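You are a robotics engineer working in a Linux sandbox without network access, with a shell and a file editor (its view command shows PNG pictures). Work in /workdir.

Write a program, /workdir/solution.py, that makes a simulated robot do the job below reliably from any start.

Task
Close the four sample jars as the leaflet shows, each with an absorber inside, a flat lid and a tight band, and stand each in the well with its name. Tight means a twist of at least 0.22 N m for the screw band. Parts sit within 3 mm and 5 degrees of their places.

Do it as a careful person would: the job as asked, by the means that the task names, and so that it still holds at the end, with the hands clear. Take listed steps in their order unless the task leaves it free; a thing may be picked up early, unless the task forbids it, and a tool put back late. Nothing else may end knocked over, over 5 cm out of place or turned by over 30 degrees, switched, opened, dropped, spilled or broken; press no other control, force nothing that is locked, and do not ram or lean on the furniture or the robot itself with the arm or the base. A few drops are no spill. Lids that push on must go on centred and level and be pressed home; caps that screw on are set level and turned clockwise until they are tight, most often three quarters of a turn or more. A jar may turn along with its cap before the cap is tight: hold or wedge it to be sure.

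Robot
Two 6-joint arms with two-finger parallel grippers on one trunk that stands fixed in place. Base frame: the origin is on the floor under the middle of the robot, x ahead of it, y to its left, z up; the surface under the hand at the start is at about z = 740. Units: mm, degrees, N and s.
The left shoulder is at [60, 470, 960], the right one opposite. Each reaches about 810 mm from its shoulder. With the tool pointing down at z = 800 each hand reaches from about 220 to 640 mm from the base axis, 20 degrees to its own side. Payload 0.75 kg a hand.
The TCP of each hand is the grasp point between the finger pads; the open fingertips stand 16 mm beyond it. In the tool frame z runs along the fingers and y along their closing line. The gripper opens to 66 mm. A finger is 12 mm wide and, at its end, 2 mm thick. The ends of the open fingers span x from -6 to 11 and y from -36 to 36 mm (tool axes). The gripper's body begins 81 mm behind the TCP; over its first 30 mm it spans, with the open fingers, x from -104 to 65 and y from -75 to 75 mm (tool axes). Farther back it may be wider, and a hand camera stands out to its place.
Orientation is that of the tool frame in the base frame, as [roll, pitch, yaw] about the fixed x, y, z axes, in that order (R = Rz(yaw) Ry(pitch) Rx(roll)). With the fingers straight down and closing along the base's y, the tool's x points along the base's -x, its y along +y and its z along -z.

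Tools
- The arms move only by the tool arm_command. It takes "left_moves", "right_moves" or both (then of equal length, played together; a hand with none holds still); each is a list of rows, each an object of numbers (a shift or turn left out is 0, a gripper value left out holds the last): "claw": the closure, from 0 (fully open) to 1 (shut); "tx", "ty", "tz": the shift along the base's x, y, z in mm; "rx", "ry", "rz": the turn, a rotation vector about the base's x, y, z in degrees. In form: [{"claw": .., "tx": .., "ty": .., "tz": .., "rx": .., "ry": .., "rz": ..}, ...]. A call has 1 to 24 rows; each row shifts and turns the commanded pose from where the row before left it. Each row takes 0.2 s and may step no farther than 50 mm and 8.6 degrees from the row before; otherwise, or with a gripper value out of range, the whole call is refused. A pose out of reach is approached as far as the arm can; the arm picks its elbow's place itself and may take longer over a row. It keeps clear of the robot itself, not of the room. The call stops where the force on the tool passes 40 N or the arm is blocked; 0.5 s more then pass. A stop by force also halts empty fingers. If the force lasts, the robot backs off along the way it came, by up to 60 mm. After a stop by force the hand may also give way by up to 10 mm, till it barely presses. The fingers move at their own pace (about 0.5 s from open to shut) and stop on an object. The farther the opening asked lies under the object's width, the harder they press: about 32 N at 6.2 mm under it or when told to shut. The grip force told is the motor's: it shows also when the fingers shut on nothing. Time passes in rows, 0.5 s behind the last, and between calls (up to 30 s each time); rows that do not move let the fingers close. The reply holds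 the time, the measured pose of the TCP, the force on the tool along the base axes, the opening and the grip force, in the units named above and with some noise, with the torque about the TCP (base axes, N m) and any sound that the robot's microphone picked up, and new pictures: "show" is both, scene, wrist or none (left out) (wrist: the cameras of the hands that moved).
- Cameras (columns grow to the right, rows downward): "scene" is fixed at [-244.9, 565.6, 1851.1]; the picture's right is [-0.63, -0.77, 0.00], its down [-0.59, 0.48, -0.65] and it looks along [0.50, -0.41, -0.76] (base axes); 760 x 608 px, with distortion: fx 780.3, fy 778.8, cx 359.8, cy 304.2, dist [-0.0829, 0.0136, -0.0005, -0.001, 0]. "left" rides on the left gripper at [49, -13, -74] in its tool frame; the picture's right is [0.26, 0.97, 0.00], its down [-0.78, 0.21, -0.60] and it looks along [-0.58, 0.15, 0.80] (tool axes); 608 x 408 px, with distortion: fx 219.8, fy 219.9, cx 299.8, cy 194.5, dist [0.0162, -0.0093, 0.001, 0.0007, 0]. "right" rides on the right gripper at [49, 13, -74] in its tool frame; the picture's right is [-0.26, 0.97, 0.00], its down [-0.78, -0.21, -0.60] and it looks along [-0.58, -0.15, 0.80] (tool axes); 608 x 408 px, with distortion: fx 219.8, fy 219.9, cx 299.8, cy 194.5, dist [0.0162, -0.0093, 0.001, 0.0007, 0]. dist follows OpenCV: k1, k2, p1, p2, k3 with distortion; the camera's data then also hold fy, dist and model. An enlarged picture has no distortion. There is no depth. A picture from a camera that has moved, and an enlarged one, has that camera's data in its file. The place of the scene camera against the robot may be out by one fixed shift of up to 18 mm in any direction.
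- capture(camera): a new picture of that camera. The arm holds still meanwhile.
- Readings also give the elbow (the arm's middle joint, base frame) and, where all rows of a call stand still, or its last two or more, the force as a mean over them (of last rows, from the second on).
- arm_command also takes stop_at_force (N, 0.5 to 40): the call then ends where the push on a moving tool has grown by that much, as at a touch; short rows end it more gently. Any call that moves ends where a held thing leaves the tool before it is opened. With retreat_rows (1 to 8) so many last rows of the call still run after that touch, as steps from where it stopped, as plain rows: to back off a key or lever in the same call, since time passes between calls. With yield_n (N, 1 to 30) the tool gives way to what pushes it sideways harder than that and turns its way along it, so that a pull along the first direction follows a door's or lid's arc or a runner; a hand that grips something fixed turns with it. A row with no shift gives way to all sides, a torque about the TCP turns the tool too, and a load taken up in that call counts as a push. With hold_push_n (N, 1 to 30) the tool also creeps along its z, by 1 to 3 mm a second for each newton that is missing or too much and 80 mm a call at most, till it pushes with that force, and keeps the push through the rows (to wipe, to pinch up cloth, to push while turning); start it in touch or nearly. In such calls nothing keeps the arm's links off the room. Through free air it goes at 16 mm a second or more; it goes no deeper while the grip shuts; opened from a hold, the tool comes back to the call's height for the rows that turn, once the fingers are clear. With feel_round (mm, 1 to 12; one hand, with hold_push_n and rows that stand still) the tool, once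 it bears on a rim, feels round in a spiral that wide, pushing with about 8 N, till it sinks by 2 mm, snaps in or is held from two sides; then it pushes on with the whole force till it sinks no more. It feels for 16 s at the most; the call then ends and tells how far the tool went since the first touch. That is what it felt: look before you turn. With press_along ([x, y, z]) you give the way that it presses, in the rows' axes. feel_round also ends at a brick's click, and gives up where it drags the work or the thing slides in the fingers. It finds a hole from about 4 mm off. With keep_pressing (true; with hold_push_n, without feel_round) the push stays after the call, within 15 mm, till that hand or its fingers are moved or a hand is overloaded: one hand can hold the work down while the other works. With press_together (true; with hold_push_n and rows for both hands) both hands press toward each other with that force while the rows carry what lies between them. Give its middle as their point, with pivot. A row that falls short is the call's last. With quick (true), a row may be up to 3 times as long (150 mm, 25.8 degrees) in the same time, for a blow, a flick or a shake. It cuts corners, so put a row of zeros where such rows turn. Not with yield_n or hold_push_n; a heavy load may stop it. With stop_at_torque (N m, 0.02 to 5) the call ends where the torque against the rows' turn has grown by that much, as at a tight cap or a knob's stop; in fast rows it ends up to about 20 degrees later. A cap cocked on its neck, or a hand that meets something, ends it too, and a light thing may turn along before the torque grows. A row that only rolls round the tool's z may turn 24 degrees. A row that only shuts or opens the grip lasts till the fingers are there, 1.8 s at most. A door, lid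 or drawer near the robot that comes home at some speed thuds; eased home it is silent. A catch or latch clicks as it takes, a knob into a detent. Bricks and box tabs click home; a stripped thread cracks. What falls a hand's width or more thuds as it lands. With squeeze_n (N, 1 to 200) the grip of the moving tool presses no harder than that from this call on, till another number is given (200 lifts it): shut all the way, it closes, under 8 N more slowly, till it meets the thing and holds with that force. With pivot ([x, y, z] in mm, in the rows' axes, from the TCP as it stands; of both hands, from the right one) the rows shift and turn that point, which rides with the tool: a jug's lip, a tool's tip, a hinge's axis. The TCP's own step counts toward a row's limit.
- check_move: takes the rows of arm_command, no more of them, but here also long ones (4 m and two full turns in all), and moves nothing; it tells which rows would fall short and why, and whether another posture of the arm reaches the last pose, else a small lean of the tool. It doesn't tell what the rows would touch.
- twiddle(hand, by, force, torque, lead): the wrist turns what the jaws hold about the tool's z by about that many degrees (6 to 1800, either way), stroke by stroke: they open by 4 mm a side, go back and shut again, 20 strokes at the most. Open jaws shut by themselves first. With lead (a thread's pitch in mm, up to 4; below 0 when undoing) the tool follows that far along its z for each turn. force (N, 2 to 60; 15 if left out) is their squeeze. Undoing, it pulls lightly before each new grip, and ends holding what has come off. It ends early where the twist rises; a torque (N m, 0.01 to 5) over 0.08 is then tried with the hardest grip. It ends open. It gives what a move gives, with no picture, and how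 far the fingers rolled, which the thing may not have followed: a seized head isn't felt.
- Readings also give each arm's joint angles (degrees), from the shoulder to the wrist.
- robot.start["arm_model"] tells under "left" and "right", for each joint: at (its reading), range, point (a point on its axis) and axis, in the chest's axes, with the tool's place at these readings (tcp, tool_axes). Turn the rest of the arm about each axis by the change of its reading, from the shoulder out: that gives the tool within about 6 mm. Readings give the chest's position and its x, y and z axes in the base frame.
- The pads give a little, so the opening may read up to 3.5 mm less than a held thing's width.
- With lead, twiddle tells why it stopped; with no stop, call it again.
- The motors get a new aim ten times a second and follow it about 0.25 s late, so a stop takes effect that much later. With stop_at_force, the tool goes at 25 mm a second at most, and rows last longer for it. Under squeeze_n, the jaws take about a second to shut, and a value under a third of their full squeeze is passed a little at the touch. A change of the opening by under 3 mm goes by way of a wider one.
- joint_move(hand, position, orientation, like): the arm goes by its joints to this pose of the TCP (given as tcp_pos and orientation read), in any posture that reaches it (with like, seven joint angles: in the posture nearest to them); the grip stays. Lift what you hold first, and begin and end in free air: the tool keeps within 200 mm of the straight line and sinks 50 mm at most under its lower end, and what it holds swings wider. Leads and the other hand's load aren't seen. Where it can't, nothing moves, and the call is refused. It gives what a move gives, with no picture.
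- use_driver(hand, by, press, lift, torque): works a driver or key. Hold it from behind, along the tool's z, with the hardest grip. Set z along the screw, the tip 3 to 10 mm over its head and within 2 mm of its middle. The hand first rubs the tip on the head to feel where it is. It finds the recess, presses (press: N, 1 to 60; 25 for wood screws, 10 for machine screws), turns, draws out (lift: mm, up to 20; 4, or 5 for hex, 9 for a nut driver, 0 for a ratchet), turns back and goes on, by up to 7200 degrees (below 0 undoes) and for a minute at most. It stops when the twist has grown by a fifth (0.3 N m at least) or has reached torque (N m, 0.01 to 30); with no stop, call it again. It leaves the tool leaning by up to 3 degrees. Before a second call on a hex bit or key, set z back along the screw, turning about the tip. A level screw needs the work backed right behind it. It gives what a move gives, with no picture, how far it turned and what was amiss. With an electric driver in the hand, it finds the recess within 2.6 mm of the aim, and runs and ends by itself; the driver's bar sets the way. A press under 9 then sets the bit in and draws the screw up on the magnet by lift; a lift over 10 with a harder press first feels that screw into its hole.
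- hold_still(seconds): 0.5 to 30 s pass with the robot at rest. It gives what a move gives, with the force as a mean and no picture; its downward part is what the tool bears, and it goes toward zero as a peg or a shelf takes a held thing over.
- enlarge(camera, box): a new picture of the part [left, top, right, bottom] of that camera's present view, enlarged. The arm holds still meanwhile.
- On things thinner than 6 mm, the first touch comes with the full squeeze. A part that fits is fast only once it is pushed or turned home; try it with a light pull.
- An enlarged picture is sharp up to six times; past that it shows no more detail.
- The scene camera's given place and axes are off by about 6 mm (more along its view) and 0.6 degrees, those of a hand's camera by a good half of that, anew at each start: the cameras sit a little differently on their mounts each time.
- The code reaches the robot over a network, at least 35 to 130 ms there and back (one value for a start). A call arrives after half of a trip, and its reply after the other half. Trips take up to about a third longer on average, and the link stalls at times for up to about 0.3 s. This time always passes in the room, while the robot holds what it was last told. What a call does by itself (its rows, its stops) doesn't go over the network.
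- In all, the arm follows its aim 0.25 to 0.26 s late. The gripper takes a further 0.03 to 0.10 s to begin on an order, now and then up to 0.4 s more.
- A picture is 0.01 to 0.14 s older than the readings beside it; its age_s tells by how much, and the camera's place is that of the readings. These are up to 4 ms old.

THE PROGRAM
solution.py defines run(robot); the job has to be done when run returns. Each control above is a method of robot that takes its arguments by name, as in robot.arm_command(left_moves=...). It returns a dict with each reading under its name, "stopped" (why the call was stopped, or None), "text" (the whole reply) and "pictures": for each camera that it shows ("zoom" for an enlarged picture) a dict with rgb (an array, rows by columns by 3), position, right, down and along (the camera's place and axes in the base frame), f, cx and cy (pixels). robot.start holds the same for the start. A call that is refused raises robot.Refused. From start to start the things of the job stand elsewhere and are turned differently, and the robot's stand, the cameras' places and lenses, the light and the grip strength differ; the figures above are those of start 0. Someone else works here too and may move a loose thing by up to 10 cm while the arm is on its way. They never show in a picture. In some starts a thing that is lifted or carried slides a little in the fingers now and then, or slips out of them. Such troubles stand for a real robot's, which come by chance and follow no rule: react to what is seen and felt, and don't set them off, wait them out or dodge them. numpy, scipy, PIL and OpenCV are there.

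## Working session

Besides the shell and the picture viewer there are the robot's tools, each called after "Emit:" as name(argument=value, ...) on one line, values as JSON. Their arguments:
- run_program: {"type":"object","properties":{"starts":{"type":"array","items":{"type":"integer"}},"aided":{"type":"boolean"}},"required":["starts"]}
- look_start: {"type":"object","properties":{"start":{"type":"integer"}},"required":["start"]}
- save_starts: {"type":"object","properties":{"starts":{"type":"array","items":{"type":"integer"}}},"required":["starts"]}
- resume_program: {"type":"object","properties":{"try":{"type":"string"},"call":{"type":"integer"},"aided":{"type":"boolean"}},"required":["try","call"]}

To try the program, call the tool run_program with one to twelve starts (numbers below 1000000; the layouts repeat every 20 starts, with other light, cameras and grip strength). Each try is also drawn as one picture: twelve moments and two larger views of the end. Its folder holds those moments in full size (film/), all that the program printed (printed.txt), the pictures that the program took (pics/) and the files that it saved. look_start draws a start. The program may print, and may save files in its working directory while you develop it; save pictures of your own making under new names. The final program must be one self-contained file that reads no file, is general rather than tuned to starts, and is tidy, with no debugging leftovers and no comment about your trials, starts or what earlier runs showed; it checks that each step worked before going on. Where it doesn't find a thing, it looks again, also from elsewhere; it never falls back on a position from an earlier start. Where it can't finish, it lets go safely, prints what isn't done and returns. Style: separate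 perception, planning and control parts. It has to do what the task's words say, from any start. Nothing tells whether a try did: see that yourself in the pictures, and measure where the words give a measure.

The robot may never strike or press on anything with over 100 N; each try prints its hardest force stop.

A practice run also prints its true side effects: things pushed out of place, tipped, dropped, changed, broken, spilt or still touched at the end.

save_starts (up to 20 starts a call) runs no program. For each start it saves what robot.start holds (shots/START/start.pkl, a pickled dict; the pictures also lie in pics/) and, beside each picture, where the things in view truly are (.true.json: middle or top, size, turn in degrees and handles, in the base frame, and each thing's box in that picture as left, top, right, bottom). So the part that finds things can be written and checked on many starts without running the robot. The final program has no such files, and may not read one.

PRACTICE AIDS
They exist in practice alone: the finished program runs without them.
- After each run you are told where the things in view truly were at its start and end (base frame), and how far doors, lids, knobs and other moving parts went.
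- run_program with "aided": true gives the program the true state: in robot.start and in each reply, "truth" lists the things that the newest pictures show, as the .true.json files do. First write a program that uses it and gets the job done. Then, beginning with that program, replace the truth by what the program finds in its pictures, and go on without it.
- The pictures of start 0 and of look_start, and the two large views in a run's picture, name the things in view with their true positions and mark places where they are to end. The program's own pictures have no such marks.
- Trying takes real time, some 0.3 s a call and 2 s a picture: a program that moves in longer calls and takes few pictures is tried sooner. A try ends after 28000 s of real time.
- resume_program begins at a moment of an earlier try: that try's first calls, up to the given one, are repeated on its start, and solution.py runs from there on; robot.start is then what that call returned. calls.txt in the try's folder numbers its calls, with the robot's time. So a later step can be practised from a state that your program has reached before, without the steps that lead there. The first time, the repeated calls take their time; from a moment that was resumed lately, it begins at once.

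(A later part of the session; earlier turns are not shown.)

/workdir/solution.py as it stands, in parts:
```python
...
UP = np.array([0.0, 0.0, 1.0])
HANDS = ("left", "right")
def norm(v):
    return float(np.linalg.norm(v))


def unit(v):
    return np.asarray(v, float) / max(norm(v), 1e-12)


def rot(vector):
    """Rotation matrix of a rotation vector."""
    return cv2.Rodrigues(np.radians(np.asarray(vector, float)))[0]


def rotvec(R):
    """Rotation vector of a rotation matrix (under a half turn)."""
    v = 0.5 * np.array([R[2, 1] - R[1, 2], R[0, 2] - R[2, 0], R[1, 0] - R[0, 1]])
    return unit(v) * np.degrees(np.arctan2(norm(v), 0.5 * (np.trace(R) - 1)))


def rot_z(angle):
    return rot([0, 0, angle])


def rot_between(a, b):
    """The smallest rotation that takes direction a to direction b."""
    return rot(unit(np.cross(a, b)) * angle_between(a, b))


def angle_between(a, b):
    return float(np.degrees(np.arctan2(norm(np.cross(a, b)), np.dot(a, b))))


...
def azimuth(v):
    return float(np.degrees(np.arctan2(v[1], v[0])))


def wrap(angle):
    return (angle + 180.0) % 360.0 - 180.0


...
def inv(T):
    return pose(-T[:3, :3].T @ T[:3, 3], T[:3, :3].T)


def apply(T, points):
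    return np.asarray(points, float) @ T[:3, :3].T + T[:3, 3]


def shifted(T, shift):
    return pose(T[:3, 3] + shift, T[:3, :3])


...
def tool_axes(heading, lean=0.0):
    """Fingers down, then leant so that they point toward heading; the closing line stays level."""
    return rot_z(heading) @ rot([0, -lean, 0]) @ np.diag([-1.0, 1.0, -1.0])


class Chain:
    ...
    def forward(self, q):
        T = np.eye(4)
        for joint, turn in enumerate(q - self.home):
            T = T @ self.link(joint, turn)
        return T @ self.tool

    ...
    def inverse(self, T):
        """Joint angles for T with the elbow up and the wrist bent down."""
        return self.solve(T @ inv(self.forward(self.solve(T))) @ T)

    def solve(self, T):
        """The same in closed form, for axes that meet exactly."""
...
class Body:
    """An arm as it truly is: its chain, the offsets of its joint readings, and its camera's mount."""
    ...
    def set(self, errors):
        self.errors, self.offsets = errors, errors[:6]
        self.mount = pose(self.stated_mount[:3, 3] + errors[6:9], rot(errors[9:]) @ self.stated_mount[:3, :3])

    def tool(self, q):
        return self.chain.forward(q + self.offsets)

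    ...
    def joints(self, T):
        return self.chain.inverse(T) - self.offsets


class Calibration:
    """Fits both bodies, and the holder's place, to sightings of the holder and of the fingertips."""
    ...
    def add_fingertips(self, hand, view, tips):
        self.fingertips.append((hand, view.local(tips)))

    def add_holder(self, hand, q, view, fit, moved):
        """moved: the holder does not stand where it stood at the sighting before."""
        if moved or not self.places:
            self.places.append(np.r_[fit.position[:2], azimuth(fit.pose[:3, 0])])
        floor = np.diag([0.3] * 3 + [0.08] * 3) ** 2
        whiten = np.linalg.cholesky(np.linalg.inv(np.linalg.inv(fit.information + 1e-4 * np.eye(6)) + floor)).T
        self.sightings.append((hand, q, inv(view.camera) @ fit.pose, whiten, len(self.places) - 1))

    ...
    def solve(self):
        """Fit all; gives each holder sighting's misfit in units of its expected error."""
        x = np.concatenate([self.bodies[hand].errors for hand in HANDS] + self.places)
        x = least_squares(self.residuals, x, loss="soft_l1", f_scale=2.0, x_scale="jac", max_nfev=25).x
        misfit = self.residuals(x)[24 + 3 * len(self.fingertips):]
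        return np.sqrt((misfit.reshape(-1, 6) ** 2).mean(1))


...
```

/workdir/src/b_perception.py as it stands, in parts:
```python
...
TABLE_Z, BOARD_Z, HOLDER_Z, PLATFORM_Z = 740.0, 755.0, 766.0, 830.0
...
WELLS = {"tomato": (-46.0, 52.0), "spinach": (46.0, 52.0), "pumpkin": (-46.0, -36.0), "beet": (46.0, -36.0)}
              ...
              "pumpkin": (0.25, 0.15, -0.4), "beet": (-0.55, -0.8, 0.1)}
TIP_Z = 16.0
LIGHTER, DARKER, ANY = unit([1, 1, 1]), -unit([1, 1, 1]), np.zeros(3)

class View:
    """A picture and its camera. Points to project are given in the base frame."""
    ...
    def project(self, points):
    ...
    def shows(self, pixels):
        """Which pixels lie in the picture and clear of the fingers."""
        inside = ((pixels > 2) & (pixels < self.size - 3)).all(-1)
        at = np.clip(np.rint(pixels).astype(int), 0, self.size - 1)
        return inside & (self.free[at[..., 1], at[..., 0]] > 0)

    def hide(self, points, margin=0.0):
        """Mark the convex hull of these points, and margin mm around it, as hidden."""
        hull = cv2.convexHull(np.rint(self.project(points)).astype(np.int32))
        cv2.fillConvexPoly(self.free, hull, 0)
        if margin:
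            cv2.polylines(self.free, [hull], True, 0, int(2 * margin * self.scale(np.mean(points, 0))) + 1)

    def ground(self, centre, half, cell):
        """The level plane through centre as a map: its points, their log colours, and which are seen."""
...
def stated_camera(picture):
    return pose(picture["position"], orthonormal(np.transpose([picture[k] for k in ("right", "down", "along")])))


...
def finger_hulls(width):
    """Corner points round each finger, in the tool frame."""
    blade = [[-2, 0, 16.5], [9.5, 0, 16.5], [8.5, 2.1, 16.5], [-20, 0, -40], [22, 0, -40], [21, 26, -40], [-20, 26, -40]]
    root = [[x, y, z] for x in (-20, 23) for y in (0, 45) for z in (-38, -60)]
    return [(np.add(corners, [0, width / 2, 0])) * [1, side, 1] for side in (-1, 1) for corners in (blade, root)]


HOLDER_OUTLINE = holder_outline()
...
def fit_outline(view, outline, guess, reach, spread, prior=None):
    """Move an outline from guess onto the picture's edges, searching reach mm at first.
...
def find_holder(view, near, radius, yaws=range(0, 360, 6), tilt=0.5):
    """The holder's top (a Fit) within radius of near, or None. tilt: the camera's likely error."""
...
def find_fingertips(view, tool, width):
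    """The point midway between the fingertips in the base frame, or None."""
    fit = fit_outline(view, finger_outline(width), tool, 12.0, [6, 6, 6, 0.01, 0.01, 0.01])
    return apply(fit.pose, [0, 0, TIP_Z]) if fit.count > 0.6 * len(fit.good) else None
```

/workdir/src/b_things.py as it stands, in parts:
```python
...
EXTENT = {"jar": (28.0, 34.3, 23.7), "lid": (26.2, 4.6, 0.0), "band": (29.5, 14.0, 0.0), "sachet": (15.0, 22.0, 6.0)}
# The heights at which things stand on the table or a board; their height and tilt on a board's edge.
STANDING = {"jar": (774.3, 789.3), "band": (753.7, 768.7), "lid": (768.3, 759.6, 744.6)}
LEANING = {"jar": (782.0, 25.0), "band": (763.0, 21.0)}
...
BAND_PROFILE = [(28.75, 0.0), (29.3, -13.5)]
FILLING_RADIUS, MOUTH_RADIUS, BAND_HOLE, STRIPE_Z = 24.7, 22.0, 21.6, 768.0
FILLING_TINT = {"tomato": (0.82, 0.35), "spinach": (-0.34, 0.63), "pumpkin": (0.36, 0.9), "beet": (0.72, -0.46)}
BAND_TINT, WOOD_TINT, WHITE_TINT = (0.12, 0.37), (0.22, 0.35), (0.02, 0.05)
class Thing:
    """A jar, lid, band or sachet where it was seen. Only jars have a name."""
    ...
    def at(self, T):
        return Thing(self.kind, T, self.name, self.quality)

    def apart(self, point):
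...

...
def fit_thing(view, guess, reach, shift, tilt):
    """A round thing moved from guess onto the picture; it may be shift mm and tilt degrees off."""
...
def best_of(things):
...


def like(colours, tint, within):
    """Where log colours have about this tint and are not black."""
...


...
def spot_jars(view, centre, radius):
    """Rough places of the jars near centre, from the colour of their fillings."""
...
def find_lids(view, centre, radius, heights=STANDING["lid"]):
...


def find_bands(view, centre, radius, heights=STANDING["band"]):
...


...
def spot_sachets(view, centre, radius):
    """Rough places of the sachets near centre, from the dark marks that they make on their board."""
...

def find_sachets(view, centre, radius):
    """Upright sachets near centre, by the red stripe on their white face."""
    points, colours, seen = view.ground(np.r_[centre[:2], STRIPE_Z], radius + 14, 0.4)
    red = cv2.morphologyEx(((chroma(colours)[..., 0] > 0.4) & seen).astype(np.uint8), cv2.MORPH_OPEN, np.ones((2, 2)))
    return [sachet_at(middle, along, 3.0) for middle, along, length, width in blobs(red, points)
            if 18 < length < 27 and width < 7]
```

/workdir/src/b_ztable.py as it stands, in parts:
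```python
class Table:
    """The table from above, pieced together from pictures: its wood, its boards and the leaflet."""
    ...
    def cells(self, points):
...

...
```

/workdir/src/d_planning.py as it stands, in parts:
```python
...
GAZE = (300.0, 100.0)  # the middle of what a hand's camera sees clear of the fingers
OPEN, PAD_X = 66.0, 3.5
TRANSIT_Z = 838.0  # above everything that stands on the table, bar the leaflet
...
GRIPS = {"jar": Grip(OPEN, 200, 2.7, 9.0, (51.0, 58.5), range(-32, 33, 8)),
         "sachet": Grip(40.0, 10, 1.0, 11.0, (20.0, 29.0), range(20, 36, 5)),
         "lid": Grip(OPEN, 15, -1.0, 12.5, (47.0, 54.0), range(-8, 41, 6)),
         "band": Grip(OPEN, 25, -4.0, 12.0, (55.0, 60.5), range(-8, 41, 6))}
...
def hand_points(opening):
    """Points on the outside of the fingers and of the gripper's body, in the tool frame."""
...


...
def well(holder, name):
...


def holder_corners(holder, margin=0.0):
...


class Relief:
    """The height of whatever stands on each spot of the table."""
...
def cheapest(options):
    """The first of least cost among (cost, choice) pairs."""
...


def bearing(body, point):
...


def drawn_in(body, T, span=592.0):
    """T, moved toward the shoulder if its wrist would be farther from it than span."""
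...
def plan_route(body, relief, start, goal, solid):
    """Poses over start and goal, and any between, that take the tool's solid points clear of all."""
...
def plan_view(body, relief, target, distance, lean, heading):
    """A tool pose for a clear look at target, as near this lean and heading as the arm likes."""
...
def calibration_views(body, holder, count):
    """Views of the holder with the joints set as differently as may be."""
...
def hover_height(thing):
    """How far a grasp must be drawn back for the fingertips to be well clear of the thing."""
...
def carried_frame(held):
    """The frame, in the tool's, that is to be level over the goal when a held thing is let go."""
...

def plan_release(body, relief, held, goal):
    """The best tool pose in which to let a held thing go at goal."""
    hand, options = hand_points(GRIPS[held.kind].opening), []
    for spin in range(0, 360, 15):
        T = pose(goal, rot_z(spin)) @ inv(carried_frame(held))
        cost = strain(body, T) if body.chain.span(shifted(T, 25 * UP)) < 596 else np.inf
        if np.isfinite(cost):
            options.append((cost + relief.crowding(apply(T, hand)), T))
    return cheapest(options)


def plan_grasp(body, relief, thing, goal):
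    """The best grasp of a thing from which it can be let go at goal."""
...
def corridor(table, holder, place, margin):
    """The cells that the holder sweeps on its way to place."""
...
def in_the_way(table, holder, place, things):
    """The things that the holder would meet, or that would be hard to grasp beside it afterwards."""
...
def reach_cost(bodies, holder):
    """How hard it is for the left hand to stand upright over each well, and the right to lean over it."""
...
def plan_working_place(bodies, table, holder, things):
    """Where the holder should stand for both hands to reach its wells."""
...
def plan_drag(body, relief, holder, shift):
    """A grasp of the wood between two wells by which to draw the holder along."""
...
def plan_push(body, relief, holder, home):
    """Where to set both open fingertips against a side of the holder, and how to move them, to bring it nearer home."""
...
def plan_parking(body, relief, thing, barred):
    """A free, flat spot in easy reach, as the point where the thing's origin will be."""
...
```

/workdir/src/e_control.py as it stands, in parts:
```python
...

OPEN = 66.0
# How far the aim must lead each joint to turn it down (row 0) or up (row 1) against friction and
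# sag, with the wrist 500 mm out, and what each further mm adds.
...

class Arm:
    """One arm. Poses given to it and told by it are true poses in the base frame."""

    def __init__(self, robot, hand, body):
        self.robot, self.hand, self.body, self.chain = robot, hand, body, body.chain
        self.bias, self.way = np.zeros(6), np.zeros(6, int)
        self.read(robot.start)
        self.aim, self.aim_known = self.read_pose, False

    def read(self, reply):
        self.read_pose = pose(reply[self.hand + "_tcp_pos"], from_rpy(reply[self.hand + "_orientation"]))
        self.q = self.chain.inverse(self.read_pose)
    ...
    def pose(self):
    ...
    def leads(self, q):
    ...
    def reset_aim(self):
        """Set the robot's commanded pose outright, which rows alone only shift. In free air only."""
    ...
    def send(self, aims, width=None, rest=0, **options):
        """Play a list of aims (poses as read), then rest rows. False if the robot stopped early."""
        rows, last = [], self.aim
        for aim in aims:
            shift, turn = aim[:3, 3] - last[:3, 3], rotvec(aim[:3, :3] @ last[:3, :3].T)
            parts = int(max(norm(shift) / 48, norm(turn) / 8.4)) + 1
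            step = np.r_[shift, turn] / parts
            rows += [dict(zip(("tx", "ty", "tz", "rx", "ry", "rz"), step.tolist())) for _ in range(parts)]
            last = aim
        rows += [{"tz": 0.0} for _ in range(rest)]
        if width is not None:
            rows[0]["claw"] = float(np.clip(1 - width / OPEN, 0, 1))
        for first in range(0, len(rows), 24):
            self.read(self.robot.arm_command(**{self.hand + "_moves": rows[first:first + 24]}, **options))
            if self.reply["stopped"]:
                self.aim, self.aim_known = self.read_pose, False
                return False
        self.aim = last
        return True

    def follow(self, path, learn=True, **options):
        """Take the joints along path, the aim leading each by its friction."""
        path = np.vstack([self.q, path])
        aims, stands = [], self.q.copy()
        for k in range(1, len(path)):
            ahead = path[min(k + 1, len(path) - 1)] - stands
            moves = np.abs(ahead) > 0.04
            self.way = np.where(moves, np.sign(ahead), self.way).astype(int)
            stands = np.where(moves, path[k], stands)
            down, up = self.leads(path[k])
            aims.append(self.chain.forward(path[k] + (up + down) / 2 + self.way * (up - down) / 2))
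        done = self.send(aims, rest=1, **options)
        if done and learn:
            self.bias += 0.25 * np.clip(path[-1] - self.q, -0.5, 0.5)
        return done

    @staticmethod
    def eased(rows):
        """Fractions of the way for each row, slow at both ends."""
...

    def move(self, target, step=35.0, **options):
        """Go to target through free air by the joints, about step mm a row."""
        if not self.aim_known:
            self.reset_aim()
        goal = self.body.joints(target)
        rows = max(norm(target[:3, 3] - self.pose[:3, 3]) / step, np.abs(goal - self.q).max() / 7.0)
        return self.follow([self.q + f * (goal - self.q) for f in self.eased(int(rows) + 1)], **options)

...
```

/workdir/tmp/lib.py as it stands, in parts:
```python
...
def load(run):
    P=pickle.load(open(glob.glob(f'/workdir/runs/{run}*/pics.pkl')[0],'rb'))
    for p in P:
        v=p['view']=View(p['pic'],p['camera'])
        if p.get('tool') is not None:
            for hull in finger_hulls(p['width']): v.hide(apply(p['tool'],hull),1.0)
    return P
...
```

```bash
cd /workdir; python - <<'E'
p='src/e_control.py'; s=open(p).read()
s=s.replace("OPEN = 66.0\n","")
s=s.replace('''class Arm:
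    """One arm.''','''class Setback(Exception):
    """Something went wrong that another try may mend."""


class Arm:
    """One arm.''')
s=s.replace('''        self.aim, self.aim_known = self.read_pose, False

    def read(''','''        self.aim, self.aim_known = self.read_pose, False
        self.held = None  # the thing between the fingers, in the tool frame

    def read(''')
s=s.replace('''rest rows. False if the robot stopped early."""''','''rest rows."""''')
s=s.replace('''                return False
        self.aim = last
        return True
''','''                raise Setback(f"the {self.hand} arm stopped: {self.reply['stopped']}")
        self.aim = last
''')
s=s.replace('''        done = self.send(aims, rest=1, **options)
        if done and learn:
            self.bias += 0.25 * np.clip(path[-1] - self.q, -0.5, 0.5)
        return done
''','''        self.send(aims, rest=1)
        if learn:
            self.bias += 0.25 * np.clip(path[-1] - self.q, -0.5, 0.5)
''')
s=s.replace("def follow(self, path, learn=True, **options):","def follow(self, path, learn=True):")
a=s.index("    def move(self")
s=s[:a]+'''    def move(self, target, step=35.0):
        """Go to target through free air by the joints, about step mm a row."""
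        if not self.aim_known:
            self.reset_aim()
        goal = self.body.joints(target)
        rows = max(norm(target[:3, 3] - self.pose[:3, 3]) / step, np.abs(goal - self.q).max() / 7.0)
        self.follow([self.q + f * (goal - self.q) for f in self.eased(int(rows) + 1)])

    def slide(self, target, step=8.0, learn=True):
        """Go to target in a straight line, about step mm a row. learn: nothing is touched on the way."""
        now = self.pose
        shift, turn = target[:3, 3] - now[:3, 3], rotvec(target[:3, :3] @ now[:3, :3].T)
        fractions = self.eased(int(max(norm(shift) / step, norm(turn) / 5.0)) + 1)
        self.follow([self.body.joints(pose(now[:3, 3] + f * shift, rot(f * turn) @ now[:3, :3])) for f in fractions], learn)

    def rise(self, height):
        """Draw the hand straight up from whatever it is at."""
        if self.aim_known:
            self.slide(drawn_in(self.body, shifted(self.pose, height * UP), 598.0), learn=False)
        else:
            self.send([shifted(self.aim, height * UP * k / 8) for k in range(1, 9)], rest=1)
            self.reset_aim()

    def travel(self, goal, relief):
        """Go to goal over everything on the table."""
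        solid = np.vstack([hand_points(self.width)] + ([self.held.hull()] if self.held else []))
        route = plan_route(self.body, relief, self.pose, goal, solid)
        if not self.aim_known:
            self.reset_aim()
        if norm((route[0] - self.pose)[:3, 3]) > 4:
            self.slide(route[0], step=20.0)
        for T in route[1:]:
            self.move(T)
        if route[-1] is not goal:
            self.slide(goal, step=15.0)

    def creep(self, change):
        """Add change to the joints' aims in rows so short that the arm does not shake."""
        down, up = self.leads(self.q)
        way = np.where(change != 0, np.sign(change), self.way).astype(int)
        start = self.chain.inverse(self.aim)
        change = change + 0.4 * (way - self.way) * (up - down)
        rows = int(norm(self.chain.forward(start + change)[:3, 3] - self.aim[:3, 3]) / 0.5) + 1
        self.way = way
        self.send([self.chain.forward(start + change * k / rows) for k in range(1, rows + 1)])

    def slopes(self, point):
        """How far a point of the tool moves for a degree of each joint."""
        return np.transpose([apply(self.body.tool(self.q + turn), point) for turn in np.eye(6) * 0.01]
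                            - apply(self.pose, point)) / 0.01

    def settle(self):
        """Take the lead off the shoulder, so that friction holds it while other joints move."""
        if self.way[1]:
            self.send([self.chain.forward(self.chain.inverse(self.aim) - [0, 0.8 * self.way[1], 0, 0, 0, 0])])
            self.way[1] = 0

    def trim(self, point, goal, within=0.5, tries=6):
        """Bring a point of the tool over goal, with the first joint and the wrist."""
        for _ in range(tries):
            error = (goal - apply(self.pose, point))[:2]
            if norm(error) < within:
                break
            slopes, change = self.slopes(point)[:2, [0, 4]], np.zeros(6)
            turns = np.linalg.solve(slopes.T @ slopes + 0.3 * np.eye(2), slopes.T @ error)
            change[[0, 4]] = 0.8 * turns * (np.abs(turns) * np.linalg.norm(slopes, axis=0) > 0.6 * within)
            self.creep(change)

    def sink(self, point, goal, within=0.45):
        """Let a point of the tool down to goal in short steps, keeping it over goal. False if it is held up."""
        lag = 0.0
        while lag < 5:
            height = apply(self.pose, point)[2] - goal[2]
            if height < 0.5:
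                return True
            self.trim(point, goal, within, tries=3)
            step = min(height + 0.3, 2.0)
            change = self.body.joints(shifted(self.pose, -step * UP)) - self.q
            self.creep(change * (np.abs(change) > 0.02))
            lag = max(0.0, lag + step - height + apply(self.pose, point)[2] - goal[2])
        return False

    def feel_round(self, width):
        """Press down and feel in a spiral for the way in."""
        down = (-UP).tolist()
        self.read(self.robot.arm_command(**{self.hand + "_moves": [{"tz": 0.0}] * 4}, hold_push_n=6,
                                         feel_round=width, press_along=down))
        self.aim, self.aim_known = self.read_pose, False

    def press(self, depth):
        """Set the aim so much deeper (or less deep) in what the hand bears on."""
        self.send([shifted(self.aim, -depth * UP * k / 4) for k in range(1, 5)], rest=1)

    def roll(self, angle, step=8.0):
        """Turn the last joint alone, clockwise as seen from above; gives the torque against it."""
        rows = math.ceil(abs(angle) / step)
        self.send([self.aim @ pose(R=rot_z(angle * k / rows)) for k in range(1, rows + 1)])
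        return self.torque[2]

    def grip(self, width, **options):
        self.send([], width=width, rest=1, **options)
        return self.width

    def look(self, target=None, half=None):
        """A picture from the hand's camera; with a target, one enlarged to half mm round it."""
        lens, camera = self.body.lens, self.body.camera(self.q)
        if half is None:
            reply = self.robot.capture(camera=self.hand)
        else:
            local = apply(inv(camera), target)
            size = np.minimum(half * lens.focal[0] / max(local[2], 30.0) * lens.size / lens.size[1], lens.size / 2 - 1)
            middle = np.clip(lens.project(local), size, lens.size - 1 - size)
            reply = self.robot.enlarge(camera=self.hand, box=np.r_[middle - size, middle + size].astype(int).tolist())
        self.read(reply)
        picture = next(iter(reply["pictures"].values()))
        view = View(picture, self.body.camera(self.q) @ inv(self.read_pose @ self.body.stated_mount) @ stated_camera(picture))
        for hull in finger_hulls(self.width):
            view.hide(apply(self.pose, hull), 1.0)
        return view
'''
open(p,'w').write(s)

p='src/b_things.py'; s=open(p).read()
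s=s.replace('''STANDING = {"jar": (774.3, 789.3), "band": (753.7, 768.7), "lid": (768.3, 759.6, 744.6)}''',
'''STANDING = {"jar": (774.3, 789.3), "band": (753.7, 768.7), "lid": (768.3, 759.6, 744.6), "sachet": (STRIPE_Z,)}''')
s=s.replace('''FILLING_RADIUS, MOUTH_RADIUS, BAND_HOLE, STRIPE_Z = 24.7, 22.0, 21.6, 768.0
''','''FILLING_RADIUS, MOUTH_RADIUS, BAND_HOLE = 24.7, 22.0, 21.6
''')
s=s.replace('''# The heights at which things stand''','''STRIPE_Z = 768.0
SEATED = {"jar": 784.3, "lid": 809.0, "band": 816.0}  # in a well and on its jar; the band before it is turned
# The heights at which things stand''')
s=s.replace('''def find_sachets(view, centre, radius):''','''def find_sachets(view, centre, radius, heights=STANDING["sachet"]):''')
s=s.replace("view.ground(np.r_[centre[:2], STRIPE_Z], radius + 14, 0.4)","view.ground(np.r_[centre[:2], heights[0]], radius + 14, 0.4)")
s+='''

FINDERS = {"jar": find_jars, "sachet": find_sachets, "lid": find_lids, "band": find_bands}


def find_near(view, kind, point, radius, name=None, heights=None):
    """The thing of this kind and name that is nearest to point, within radius, or None."""
    heights = heights or STANDING[kind]
    found = FINDERS[kind](view, np.r_[point[:2], np.mean(heights[:2])], radius, heights)
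    found = [thing for thing in found if thing.name == name and thing.apart(point) < radius]
    return min(found, key=lambda thing: thing.apart(point), default=None)


def refit(view, thing, shift, tilt):
    """A thing fitted anew where it is expected, or None if it is not there."""
    if thing.kind == "sachet":
        return find_near(view, "sachet", thing.position, 10.0)
    seen = fit_thing(view, thing, 1.5, shift, tilt)
    if seen.quality < 0.85:
        guesses = [thing.at(shifted(thing.pose, rot_z(turn) @ [3.0, 0, 0])) for turn in range(0, 360, 60)]
        seen = best_of([seen] + [fit_thing(view, guess, 2.5, shift, tilt) for guess in guesses])
    return seen if seen.quality > 0.6 else None


def find_held(view, tool, held):
    """A held round thing in the tool frame, or None. It may have slid, or swung about the closing line."""
    seen = refit(view, held.at(tool @ held.pose), 3.0, 3.0)
    if seen is None or seen.quality < 0.8:
        pads = pose([PAD_X, 0, 12])
        guesses = [held.at(shifted(tool @ pads @ pose(R=rot([0, swing, 0])) @ inv(pads) @ held.pose, -slide * UP))
                   for slide in (0, 4, 8, 12) for swing in (-24, -12, 0, 12, 24)]
        seen = best_of([seen] * bool(seen) + [fit_thing(view, guess, 3.0, 3.0, 5.0) for guess in guesses])
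    return seen.at(inv(tool) @ seen.pose) if seen.quality > 0.6 else None


def covered_filling(view, jar):
    """The area of a jar's filling, in mm2, that something not of its colour hides."""
    points, colours, seen = view.ground(jar.position + 4 * UP, 22.0, 0.5)
    middle = seen & (np.linalg.norm(points[..., :2] - jar.position[:2], axis=2) < 19.0)
    return 0.25 * (middle & ~like(colours, FILLING_TINT[jar.name], 0.33)).sum()
'''
open(p,'w').write(s)
p='src/b_perception.py'; s=open(p).read()
s=s.replace("TIP_Z = 16.0\n","TIP_Z, PAD_X = 16.0, 3.5  # the fingertips' ends and the pads' middle, in the tool frame\n")
open(p,'w').write(s)
p='src/d_planning.py'; s=open(p).read()
s=s.replace("OPEN, PAD_X = 66.0, 3.5","OPEN = 66.0")
open(p,'w').write(s)
E
cat > src/f_scout.py <<'E'


# ============================================================================= job

HAND_FOR = {"jar": "left", "sachet": "left", "lid": "right", "band": "right"}
SURVEY = {"left": [(310, 90), (600, 110), (600, 410), (440, 410), (290, 410)],
          "right": [(290, -290), (440, -110), (600, -290), (440, -340)]}


def need(option, trouble):
    """The choice of a (cost, choice) pair, if there is a usable one."""
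    if not np.isfinite(option[0]):
        raise Setback(trouble)
    return option[1]


class Scout:
    """Knows where things are, and takes the hands' cameras to look."""

    def __init__(self, robot):
        self.arms = {hand: Arm(robot, hand, Body(robot.start, hand)) for hand in HANDS}
        self.bodies = {hand: arm.body for hand, arm in self.arms.items()}
        self.table, self.holder, self.home = Table(), None, None
        self.loose, self.stacks = [], {name: {} for name in WELLS}
        self.active = None

    def relief(self, leave_out=(), holder=True):
        """The heights of all, bar the things that stand at these points."""
        things = self.loose + [thing for stack in self.stacks.values() for thing in stack.values()]
        things = [thing for thing in things if all(thing.apart(point) > 10 for point in leave_out)]
        return Relief(self.table, self.holder if holder else None, things)

    def use(self, hand):
        """That arm, with the other one out of its way."""
        if self.active not in (None, hand):
            self.rest(self.active)
        self.active = hand
        return self.arms[hand]

    def rest(self, hand):
        arm = self.arms[hand]
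        arm.travel(pose(arm.chain.shoulder * [0, 1, 0] + [330, 0, 1000], tool_axes(0)), self.relief())

    def look(self, arm, target, half=None, distance=180.0, lean=0.0, turn=0.0):
        relief, heading = self.relief(), bearing(arm.body, target) + turn
        arm.travel(need(plan_view(arm.body, relief, target, distance, lean, heading), "no place to look from"), relief)
        return arm.look(target, half)

    def calibrate(self):
        calibration = Calibration(self.bodies)
        for hand, arm in self.arms.items():
            self.rest(hand)
            for turn in range(0, 100, 25):
                view = arm.look(apply(arm.pose, [0, 0, TIP_Z]), 45.0)
                view.free[:] = 1
                tips = find_fingertips(view, arm.pose, arm.width)
                if tips is not None:
                    calibration.add_fingertips(hand, view, tips)
                    break
                arm.move(arm.pose @ pose((0, 0, 10), rot_z(25)))
        calibration.solve()
        near, yaws = self.search_holder(4.0).position, range(0, 360, 6)
        for hand in HANDS:
            arm, tilt = self.use(hand), 4.0
            for T in calibration_views(arm.body, np.r_[near[:2], HOLDER_Z], 6):
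                arm.travel(T, self.relief())
                view = arm.look()
                fit = find_holder(view, near, 20 * tilt, yaws, tilt) or find_holder(view, near, 130.0, tilt=4.0)
                if fit:
                    calibration.add_holder(hand, arm.q, view, fit, norm((fit.position - near)[:2]) > 10 * tilt)
                    calibration.solve()
                    self.holder, tilt = calibration.holder(), 2.0
                    near, yaws = self.holder[:3, 3], calibration.places[-1][2] + np.array([-8, 0, 8])
            if sum(sighting[0] == hand for sighting in calibration.sightings) < 4:
                raise Setback(f"the {hand} camera saw too little of the holder")
        self.home = self.holder

    def search_holder(self, tilt):
        arm = self.use("left")
        for x, y in ((480, 70), (400, 70), (540, 0), (540, 170)):
            target = np.array([x, y, HOLDER_Z])
            fit = find_holder(self.look(arm, target, distance=340.0), target, 140.0, tilt=tilt)
            if fit:
                return fit
        raise Setback("the holder is not to be seen")

    def refit_holder(self, view, radius):
        """Bring the holder's place up to date from a picture that should show it within radius."""
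        for stack in self.stacks.values():
            for thing in stack.values():
                view.hide(thing.hull(), 1.5)
        fits = [fit_outline(view, HOLDER_OUTLINE, self.holder, reach, [8, 8, 2, 0.4, 0.4, 4]) for reach in (3.0, 7.0, radius)]
        fit = max(fits, key=lambda fit: fit.count)
        if fit.support < 0.7:
            fit = find_holder(view, self.holder[:3, 3], radius, azimuth(self.holder[:3, 0]) + np.arange(-24, 25, 6))
        if fit and fit.count > 60:
            holder = pose(np.r_[fit.position[:2], HOLDER_Z], rot_z(azimuth(fit.pose[:3, 0])))
            for stack in self.stacks.values():
                stack.update({kind: thing.at(holder @ inv(self.holder) @ thing.pose) for kind, thing in stack.items()})
            self.holder = holder
            return fit

    def look_at_holder(self, arm):
        for turn, radius in ((0, 20.0), (40, 60.0), (-40, 120.0)):
            view = self.look(arm, self.holder[:3, 3], distance=200 + radius, turn=turn)
            if self.refit_holder(view, radius):
                return view
        raise Setback("the holder is not where it was")

    def note(self, thing, sure):
        """Enter a loose thing in the list, in place of an earlier or worse sighting of it."""
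        same = [old for old in self.loose if old.kind == thing.kind and old.name == thing.name
                and (thing.name or old.apart(thing.position) < 25)]
        if sure or all(old.quality < thing.quality or old.apart(thing.position) > 35 for old in same):
            self.loose = [old for old in self.loose if old not in same] + [thing]

    def may_be(self, thing):
        """Whether a loose thing can be what and where it seems to be."""
        jars = [jar for jar in self.loose if jar.kind == "jar" and thing.kind != "jar"]
        others = jars + [old for old in self.loose if thing.kind == "sachet" and old.kind != "sachet"]
        others += [stack["jar"] for stack in self.stacks.values() if stack]
        cell = self.table.cells(thing.position)
        return (self.table.heights[cell] < BOARD_Z + 15 and all(old.apart(thing.position) > 40 for old in others)
                and not self.table.hull(holder_corners(self.holder))[cell]
                and not (thing.kind == "jar" and self.stacks[thing.name])
                and (thing.kind != "sachet" or self.table.boards[cell]))

    def take_in(self, view, radius=300.0):
        """Note all loose things that a wide picture shows."""
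        x, y = view.camera[:2, 3] + (40, 0)
        found = spot_jars(view, np.array([x, y, 781.0]), radius)
        found += find_lids(view, np.array([x, y, 768.3]), radius, STANDING["lid"][:1])
        found += find_bands(view, np.array([x, y, 762.0]), radius)
        found += [mark.at(shifted(mark.pose, 8 * UP)) for mark in spot_sachets(view, np.array([x, y, 760.0]), radius)]
        for thing in found:
            if self.may_be(thing):
                self.note(thing, False)

    def survey(self, hands=HANDS, shift=(0, 0)):
        views = []
        for hand in hands:
            arm = self.use(hand)
            for point in SURVEY[hand]:
                target, side = np.r_[np.add(point, shift), 750.0], np.sign(arm.chain.shoulder[1])
                views.append(self.look(arm, target, distance=340.0, turn=-15 * side - bearing(arm.body, target)))
        if not self.table.boards.any():
            for view in views:
                self.table.add(view)
            self.table.read(self.holder)
        for view in views:
            self.take_in(view)

    def known(self, kind, name=None):
        return [thing for thing in self.loose if thing.kind == kind and thing.name == name]

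    def inspect(self, arm, thing):
        """A close look at a loose thing. If it is not there, the neighbourhood is looked over instead."""
        lean = {"jar": 0, "lid": 0, "band": 15, "sachet": 20}[thing.kind]
        facing = wrap(azimuth(-thing.pose[:3, 0]) - bearing(arm.body, thing.position)) if thing.kind == "sachet" else 0
        for turn in (0, 30):
            view = self.look(arm, thing.position, 60.0, lean=lean, turn=facing + turn)
            seen = find_near(view, thing.kind, thing.position, 30.0, thing.name)
            if seen:
                break
        self.loose = [old for old in self.loose if old is not thing]
        if seen:
            self.note(seen, True)
        else:
            self.take_in(self.look(arm, thing.position, distance=320.0))
            self.loose = [old for old in self.loose if old.kind != thing.kind or old.apart(thing.position) > 20]
        return seen
E
cat > src/g_job.py <<'E'


RELEASE_Z = {"jar": SEATED["jar"], "sachet": 806.0, "lid": SEATED["lid"] + 6.0, "band": 825.0}
TIGHT = 0.36  # N m as read, which includes the wrist's own friction


class Job:
    """The leaflet's steps, each with its check."""

    def __init__(self, robot):
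        self.scout = Scout(robot)
        self.done = set()

    def attempt(self, step, *arguments, tries=5):
        for remaining in reversed(range(tries)):
            try:
                return step(*arguments)
            except Setback as setback:
                print(f"{step.__name__}: {setback}")
                self.recover()
                if not remaining:
                    raise

    def recover(self):
        """Get the working hand empty and into free air."""
        arm = self.scout.arms[self.scout.active or "left"]
        if arm.held and arm.width > GRIPS[arm.held.kind].widths[0]:
            arm.rise(30.0)
            self.put_aside(arm, np.zeros_like(self.scout.table.wood))
        else:
            arm.held = None
            arm.grip(OPEN)
            arm.rise(40.0)

    # ---- picking up and putting down

    def choose(self, arm, kind, name, goal):
        """A loose thing of this kind, seen from close by, that is easy to take to goal."""
        scout = self.scout
        for round_ in range(8):
            if not scout.known(kind, name):
                scout.survey(HANDS if round_ else [arm.hand], rot_z(130 * round_)[:2, 0] * 40)
            options = [(min(plan_grasp(arm.body, scout.relief([thing.position, goal]), thing, goal)[0], 30)
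                        + 20 * max(0, 0.85 - thing.quality), thing) for thing in scout.known(kind, name)]
            seen = options and scout.inspect(arm, cheapest(options)[1])
            if seen:
                return seen
        raise Setback(f"no {kind} is to be found")

    def pick(self, arm, thing, goal):
        scout, grip = self.scout, GRIPS[thing.kind]
        relief = scout.relief([thing.position, goal])
        T = need(plan_grasp(arm.body, relief, thing, goal), f"no way to grasp the {thing.kind}")
        if abs(arm.width - grip.opening) > 3:
            arm.grip(grip.opening)
        arm.travel(shifted(T, hover_height(thing) * thing.axis), scout.relief())
        seen = refit(arm.look(thing.position, 45.0), thing, (3, 3, 1.5), 0.3 if thing.tilt < 8 else 2.0)
        if seen is None:
            raise Setback(f"the {thing.kind} is no longer where it was")
        T = shifted(T, seen.position - thing.position)
        arm.slide(T, step=4.0, learn=False)
        arm.settle()
        arm.trim(np.zeros(3), T[:3, 3], within=1.0, tries=2)
        if not grip.widths[0] < arm.grip(0.0, squeeze_n=grip.squeeze) < grip.widths[1]:
            raise Setback(f"the fingers missed the {thing.kind}")
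        arm.held = seen.at(inv(arm.pose) @ seen.pose)
        arm.held.pose[1, 3] = 0.0
        scout.loose = [old for old in scout.loose if old is not thing]
        arm.rise(25.0)

    def check_hold(self, arm, view=None):
        """Make sure that the thing is still held, and see how it now lies in the fingers."""
        held = arm.held
        if held.kind != "sachet" and arm.width > GRIPS[held.kind].widths[0]:
            view = view or arm.look(apply(arm.pose, held.position), 45.0)
            held = find_held(view, arm.pose, held)
        if held is None or arm.width < GRIPS[held.kind].widths[0]:
            raise Setback(f"the {arm.held.kind} is not in the fingers as it should be")
        arm.held = held

    def bring_over(self, arm, goal, height):
        """Carry the held thing to height above goal; gives the tool pose for letting go at goal."""
        relief = self.scout.relief([goal])
        T = need(plan_release(arm.body, relief, arm.held, goal), f"no way to put the {arm.held.kind} down")
        arm.travel(shifted(T, height * UP), self.scout.relief())
        self.check_hold(arm)
        return levelled(T, arm.held, goal)

    def let_go(self, arm):
        width, arm.held = min(OPEN, arm.width + 9), None
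        arm.grip(width)
        arm.rise(35.0)

    def put_aside(self, arm, barred, spot=None):
        if spot is None:
            spot = need(plan_parking(arm.body, self.scout.relief(), arm.held.at(arm.pose), barred), "no free spot")
        thing = arm.held.at(pose(spot))
        arm.slide(self.bring_over(arm, spot, 20.0), step=3.0, learn=False)
        self.let_go(arm)
        self.scout.note(thing, True)

    # ---- the holder

    def clear_way(self, place):
        scout = self.scout
        for _ in range(8):
            things = in_the_way(scout.table, scout.holder, place, scout.loose)
            if not things:
                return
            arm = scout.use(HAND_FOR[things[0].kind])
            seen = scout.inspect(arm, things[0])
            if seen and in_the_way(scout.table, scout.holder, place, [seen]):
                barred = corridor(scout.table, scout.holder, place, 20.0)
                spot = need(plan_parking(arm.body, scout.relief([seen.position]), seen, barred), "no free spot")
                self.pick(arm, seen, spot)
                self.put_aside(arm, barred, spot)
        raise Setback("the holder's way is not clear")

    def fetch_holder(self):
        """Draw the holder to where both hands can work at all its wells."""
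        scout = self.scout
        place = plan_working_place(scout.bodies, scout.table, scout.holder, scout.loose)
        if place is scout.holder:
            return
        for _ in range(4):
            self.clear_way(place)
            arm = scout.use("left")
            view = scout.look(arm, (place + scout.holder)[:3, 3] / 2 - (40, 0, 0), distance=320.0)
            scout.refit_holder(view, 30.0)
            scout.take_in(view, 220.0)
            if not in_the_way(scout.table, scout.holder, place, scout.loose):
                break
        scout.look_at_holder(arm)
        shift = (place - scout.holder)[:3, 3]
        T = need(plan_drag(arm.body, scout.relief(holder=False), scout.holder, shift), "no way to grasp the holder")
        arm.grip(52.0)
        arm.travel(shifted(T, 25 * UP), scout.relief())
        arm.slide(T, step=4.0, learn=False)
        if not 27 < arm.grip(0.0, squeeze_n=200) < 37:
            raise Setback("the fingers missed the holder")
        arm.slide(shifted(T, shift), step=6.0, learn=False)
        scout.holder = place
        arm.grip(50.0)
        arm.rise(35.0)
        scout.look_at_holder(arm)
        if reach_cost(scout.bodies, scout.holder) > reach_cost(scout.bodies, place) + 2.5:
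            raise Setback("the holder is not yet in reach")

    def return_holder(self):
        scout, arm = self.scout, self.scout.use("left")
        for _ in range(6):
            scout.look_at_holder(arm)
            if norm((scout.holder - scout.home)[:2, 3]) < 22:
                return
            relief = scout.relief()
            start, end = need(plan_push(arm.body, relief, scout.holder, scout.home), "no way to push the holder")
            arm.travel(start, relief)
            arm.slide(end, step=5.0, learn=False)
            way = (end - start)[:3, 3]
            arm.slide(shifted(end, -8 * unit(way)), learn=False)
            arm.rise(30.0)
            scout.shift_holder(way - 10 * unit(way))
        raise Setback("the holder is not back in its place")

    # ---- the leaflet's steps

    def look_in(self, arm, name, lean=0.0, turn=0.0):
        return self.scout.look(arm, np.r_[well(self.scout.holder, name)[:2], 800.0], 55.0, 170.0, lean, turn)

    def seated(self, arm, name, kind):
        """The thing of this kind in or on a well's jar, as this hand sees it; None if there is none."""
        centre, stack = well(self.scout.holder, name), self.scout.stacks[name]
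        for turn in (0, 45):
            view = self.look_in(arm, name, 0 if kind == "jar" else 15, turn)
            thing = find_near(view, kind, centre, 14.0, name if kind == "jar" else None, (SEATED[kind],))
            if thing:
                stack[kind] = refit(view, thing, (3, 3, 3), 4.0) or thing
                return stack[kind]
        stack.pop(kind, None)

    def stand_jar(self, name):
        scout, arm = self.scout, self.scout.use("left")
        goal = np.r_[well(scout.holder, name)[:2], RELEASE_Z["jar"]]
        self.pick(arm, self.choose(arm, "jar", name, goal), goal)
        T = self.bring_over(arm, goal, 32.0)
        arm.slide(shifted(T, 23 * UP), step=4.0)
        self.insert(arm, name)
        scout.stacks[name]["jar"] = arm.held.at(pose(goal))
        self.let_go(arm)
        jar = self.seated(arm, name, "jar")
        if jar is None or jar.tilt > 5 or jar.position[2] > SEATED["jar"] + 6:
            raise Setback(f"the {name} jar does not stand in its well")

    def insert(self, arm, name):
        """Let the held jar down into its well from just above it."""
        scout = self.scout
        for _ in range(4):
            view = arm.look()
            self.check_hold(arm, view)
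            view.hide(apply(arm.pose, arm.held.hull()), 1.5)
            fit = scout.refit_holder(view, 10.0)
            mouth = well(fit.pose if fit else scout.holder, name)
            foot, top = apply(arm.held.pose, [0, 0, -arm.held.below]), arm.pose
            if not arm.sink(foot, mouth - 4 * UP):
                arm.feel_round(3.0)
            depth = mouth[2] - apply(arm.pose, foot)[2]
            if depth > 3:
                if arm.aim_known:
                    arm.slide(shifted(arm.pose, (depth - 16.5) * UP), step=2.0, learn=False)
                if mouth[2] - apply(arm.pose, foot)[2] > 12:
                    return
            arm.rise(max(depth, 0) + 12.0)
            arm.slide(levelled(top, arm.held, mouth + (arm.held.below + 7) * UP), step=4.0)
        raise Setback(f"the {name} jar does not go into its well")

    def drop_on(self, arm, kind, target):
        """Fetch a sachet, lid or band and let it go just over target."""
        goal = np.r_[target[:2], RELEASE_Z[kind]]
        self.pick(arm, self.choose(arm, kind, None, goal), goal)
        T = self.bring_over(arm, goal, 25.0 if kind == "sachet" else 14.0)
        arm.slide(T, step=4.0)
        arm.settle()
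        arm.trim(carried_frame(arm.held)[:3, 3], goal, within=0.4 if kind == "band" else 0.8)
        self.let_go(arm)

    def add_sachet(self, name):
        arm = self.scout.use("left")
        jar = self.scout.stacks[name]["jar"]
        self.drop_on(arm, "sachet", jar.position)
        area = covered_filling(self.look_in(arm, name, -8), jar)
        print("area", area)
        if area < 400:
            raise Setback(f"no sachet lies flat in the {name} jar")

    def add_lid(self, name):
        arm = self.scout.use("right")
        jar = self.seated(arm, name, "jar") or self.scout.stacks[name].setdefault("jar", Thing("jar", pose(np.r_[well(self.scout.holder, name)[:2], SEATED["jar"]]), name))
        self.drop_on(arm, "lid", jar.position)
        lid = self.seated(arm, name, "lid")
        if lid is None or lid.tilt > 4 or lid.apart(jar.position) > 3:
            raise Setback(f"the lid does not lie flat on the {name} jar")

    def add_band(self, name):
        arm = self.scout.use("right")
        lid = self.seated(arm, name, "lid")
        if lid is None:
            raise Setback(f"no lid is on the {name} jar")
        self.drop_on(arm, "band", lid.position)
        band = self.seated(arm, name, "band")
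        if band is None or band.tilt > 4 or band.position[2] > SEATED["band"] + 4:
            raise Setback(f"the band does not sit level on the {name} jar")

    def tighten(self, name):
        """Turn the band clockwise, pressing the jar onto the well's floor so that it holds against the twist."""
        scout, arm = self.scout, self.scout.use("left")
        turned = 0.0
        band = self.seated(arm, name, "band")
        for _ in range(4):
            if band is None:
                break
            T = pose(band.position + 7 * UP, tool_axes(bearing(arm.body, band.position)) @ rot_z(-135))
            arm.travel(shifted(T, 22 * UP), scout.relief())
            band = refit(arm.look(band.position, 45.0), band, (3, 3, 3), 0.3)
            if band is None:
                break
            T = pose(band.position + 7 * UP, T[:3, :3])
            arm.slide(T, step=4.0, learn=False)
            arm.settle()
            arm.trim(np.zeros(3), T[:3, 3], within=0.6, tries=3)
            if not 56.3 < arm.grip(0.0, squeeze_n=200) < 60.5:
                raise Setback("the fingers missed the band")
            depth, torques = 0.0, []
            while arm.q[5] > -125 and min(torques[-2:] if len(torques) > 1 else [0]) < TIGHT:
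                wanted, angle = (6.0, 40.0) if turned < 350 else (19.0, 20.0)
                if wanted != depth:
                    arm.press(wanted - depth)
                    depth = wanted
                torques.append(arm.roll(angle, angle / 5))
                turned += angle
            print(name, turned, np.round(torques, 2), arm.force)
            arm.press(-depth - 2)
            arm.grip(OPEN)
            arm.aim_known = False
            arm.rise(30.0)
            if min(torques[-2:]) >= TIGHT:
                return
        raise Setback(f"the band on the {name} jar is not tight")

    def work(self):
        scout = self.scout
        self.attempt(scout.calibrate, tries=2)
        self.attempt(scout.survey, tries=2)
        self.attempt(self.fetch_holder)
        for step, hand in ((self.stand_jar, "left"), (self.add_sachet, "left"), (self.add_lid, "right"),
                           (self.add_band, "right"), (self.tighten, "left")):
            shoulder = scout.arms[hand].chain.shoulder
            self.attempt(scout.look_at_holder, scout.use(hand))
            for name in sorted(WELLS, key=lambda name: -norm(well(scout.holder, name) - shoulder)):
                self.attempt(step, name)
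                self.done.add((step.__name__, name))
        self.attempt(self.return_holder)


def run(robot):
    job = Job(robot)
    try:
        job.work()
        print("All four jars are closed and stand in their wells.")
    except Setback as setback:
        print(f"Stopped: {setback}.")
    for hand in HANDS:
        job.scout.rest(hand)
E
python - <<'E'
p='/workdir/src/d_planning.py'; s=open(p).read()
s=s.replace('''def plan_release(''','''def levelled(T, held, goal):
    """The tool pose near T that has the held thing level at goal."""
    frame = carried_frame(held)
    R = rot_between((T @ frame)[:3, 2], UP) @ T[:3, :3]
    return pose(goal - R @ frame[:3, 3], R)


def plan_release(''')
open(p,'w').write(s)
p='/workdir/src/f_scout.py'; s=open(p).read()
s=s.replace('''            holder = pose(np.r_[fit.position[:2], HOLDER_Z], rot_z(azimuth(fit.pose[:3, 0])))
            for stack in self.stacks.values():
                stack.update({kind: thing.at(holder @ inv(self.holder) @ thing.pose) for kind, thing in stack.items()})
            self.holder = holder
            return fit
''','''            self.set_holder(pose(np.r_[fit.position[:2], HOLDER_Z], rot_z(azimuth(fit.pose[:3, 0]))))
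            return fit

    def set_holder(self, holder):
        for stack in self.stacks.values():
            stack.update({kind: thing.at(holder @ inv(self.holder) @ thing.pose) for kind, thing in stack.items()})
        self.holder = holder
''')
open(p,'w').write(s)
p='/workdir/src/g_job.py'; s=open(p).read()
s=s.replace("scout.shift_holder(way - 10 * unit(way))","scout.set_holder(shifted(scout.holder, way - 10 * unit(way)))")
open(p,'w').write(s)
E
cat > exp/dev.py <<'E'


# ---------------------------------------------------------------- development hooks (not in the final file)
import pickle, time, traceback, inspect, io
np.set_printoptions(precision=2, suppress=True, linewidth=220)
_OUT = open('o.txt', 'w', buffering=1); _PICS = []; _T0 = time.time(); _LAST = {}
_print = print
def log(*a): _print(*a, file=_OUT)
def print(*a):
    log('!!', *a)
    if isinstance(a[0], str) and ':' in a[0] or 'All' in str(a[0]): _print(*a)
def _where(): return '/'.join(f.function for f in inspect.stack(0)[2:9][::-1] if f.function not in ('attempt', 'w', 'work', 'run', '_run', 'look', '<module>', 'main'))
def _truth(r):
    t = r.get('truth'); return [] if t is None else (t if isinstance(t, list) else t['things'])
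def _near(kind, p):
    c = [k for k in _LAST.get('truth', []) if k['name'].endswith(kind)]
    k = min(c, key=lambda k: norm(np.array(k['centre'][:2]) - p[:2]), default=None)
    return k and (k['centre'], k['yaw'], k['tilt'])
_look = Arm.look
def _l(self, target=None, half=None):
    v = _look(self, target, half); _LAST['truth'] = _truth(self.reply); pic = dict(next(iter(self.reply['pictures'].values())))
    pic['rgb'] = cv2.imencode('.jpg', np.asarray(pic['rgb']), [1, 96, cv2.IMWRITE_JPEG_SAMPLING_FACTOR, cv2.IMWRITE_JPEG_SAMPLING_FACTOR_444])[1]
    _PICS.append(dict(tag=_where(), hand=self.hand, pic=pic, camera=v.camera, tool=self.pose, width=self.width, q=self.q, truth=_LAST['truth'], target=target, held=self.held and (self.held.kind, self.held.pose, self.held.name)))
    log(f'pic {len(_PICS) - 1} t={self.reply["t"]:.0f} call={_LAST.get("n")}', _PICS[-1]['tag']); return v
Arm.look = _l
_read = Arm.read
def _r(self, reply):
    _read(self, reply); _LAST['n'] = _LAST.get('n', -2) + 1
    extra = [l for l in reply['text'].split('\n') if not l.startswith(('left_', 'right_', 'chest', 't:')) and l.strip() and 'picture' not in l and 'truth' not in l and 'camera' not in l] if _LAST['n'] > 0 else []
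    if extra: log('   text', _LAST['n'], ' | '.join(extra)[:300])
    if np.abs(self.force).max() > 22: log('   force', _LAST['n'], self.force, _where())
Arm.read = _r
def _show(t): return t and (t.kind, t.name, t.position.round(1), 'tilt', round(t.tilt, 1), 'q', round(float(t.quality), 2))
def _wrap(owner, name, after):
    f = getattr(owner, name) if owner else globals()[name]
    def w(*a, **k):
        r = f(*a, **k); after(r, *a, **k); return r
    w.__name__ = name
    setattr(owner, name, w) if owner else globals().__setitem__(name, w)
def _h(arm): return arm.held and arm.held.at(arm.pose @ arm.held.pose)
_wrap(None, 'find_near', lambda r, v, kind, p, *a, **k: log('  near', _show(r), 'TRUE', _near(kind, p)))
_wrap(None, 'refit', lambda r, v, t, *a, **k: log('  refit', _show(r), 'moved', r and (r.position - t.position).round(1), 'TRUE', _near(t.kind, t.position)))
_wrap(Job, 'check_hold', lambda r, s, arm, *a: log('  held', _show(_h(arm)), 'in tool', arm.held.position, 'w', arm.width))
_wrap(Scout, 'refit_holder', lambda r, s, *a: log('  holder', r and (r.position.round(1), round(azimuth(r.pose[:3, 0]), 1), r.count, round(r.support, 2)), 'TRUE', _near('holder', s.holder[:3, 3])))
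_wrap(Scout, 'calibrate', lambda r, s: log('cal', [b.errors for b in s.bodies.values()], s.holder[:3, 3]))
_wrap(Scout, 'survey', lambda r, s, *a: log('survey', *['\n    ' + str(_show(t)) for t in sorted(s.loose, key=lambda t: t.kind)]))
_wrap(Arm, 'grip', lambda r, a, w, **k: log('  grip', w, '->', r, 'at', a.pose[:3, 3], 'lean', round(angle_between(a.pose[:3, 2], -UP)), 'F', a.force, 'q', a.q.round()))
_wrap(Arm, 'trim', lambda r, a, p, g, *x, **k: log('    trim', apply(a.pose, p) - g, 'F', a.force))
_wrap(Arm, 'sink', lambda r, a, p, g, *x: log('  sink', r, apply(a.pose, p) - g))
_wrap(Arm, 'feel_round', lambda r, a, *x: log('  FEEL', a.pose[:3, 3]))
_wrap(Arm, 'roll', lambda r, a, *x: log('    roll', a.pose[:3, 3], 'F', a.force, 'M', a.torque, 'w', a.width))
_attempt = Job.attempt
def _a(self, step, *a, **k):
    log('=====', step.__name__, [x for x in a if isinstance(x, str)], 'call', _LAST.get('n'), 'real', round(time.time() - _T0), 'cpu', round(time.process_time()))
    if not _LAST.get('depth'):
        try:
            b = io.BytesIO(); P = pickle.Pickler(b); P.persistent_id = lambda o: 'robot' if o is _LAST['robot'] else ('drop' if isinstance(o, np.ndarray) and o.size > 20000 else None); P.dump(self); _LAST.setdefault('states', {})[_LAST['n']] = (step.__name__, b.getvalue())
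        except Exception as e: pass
    return _attempt(self, step, *a, **k)
_run = run
def run(robot):
    _LAST['robot'] = robot
    try: _run(robot)
    except Exception: log(traceback.format_exc()); raise
    finally: pickle.dump(_PICS, open('pics.pkl', 'wb')); log('end real', round(time.time() - _T0), 'cpu', round(time.process_time()), 'calls', _LAST.get('n'), 'pics', len(_PICS))
def _a(self, step, *a, **k):
    log('=====', step.__name__, [x for x in a if isinstance(x, str)], 'call', _LAST.get('n'), 'real', round(time.time() - _T0), 'cpu', round(time.process_time()))
    return _attempt(self, step, *a, **k)
Job.attempt = _a
E
python - <<'E'
p='/workdir/exp/dev.py'; s=open(p).read()
a=s.index("def _a(self"); b=s.index("_run = run")
s=s[:a]+s[b:]; open(p,'w').write(s)
p='/workdir/tmp/lib.py'; s=open(p).read()
s=s.replace("""    for p in P:
        v=p['view']""","""    for p in P:
        if np.ndim(p['pic']['rgb'])<3: p['pic']['rgb']=cv2.imdecode(p['pic']['rgb'],1)
        v=p['view']""")
open(p,'w').write(s)
E
cat > mk.sh <<'E'
#!/bin/bash
# ./mk.sh -> final file; ./mk.sh dev [more] -> with development hooks
cd /workdir; cat src/[a-g]_*.py > solution.py; for e in "$@"; do cat exp/$e.py >> solution.py; done; python -c "import ast;ast.parse(open('solution.py').read())"; python -m pyflakes solution.py 2>/dev/null | head
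E
./mk.sh dev; ls src; wc -l solution.py
```

```text
a_geometry.py
b_perception.py
b_things.py
b_ztable.py
c_calibration.py
d_planning.py
e_control.py
f_scout.py
g_job.py
1831 solution.py
```

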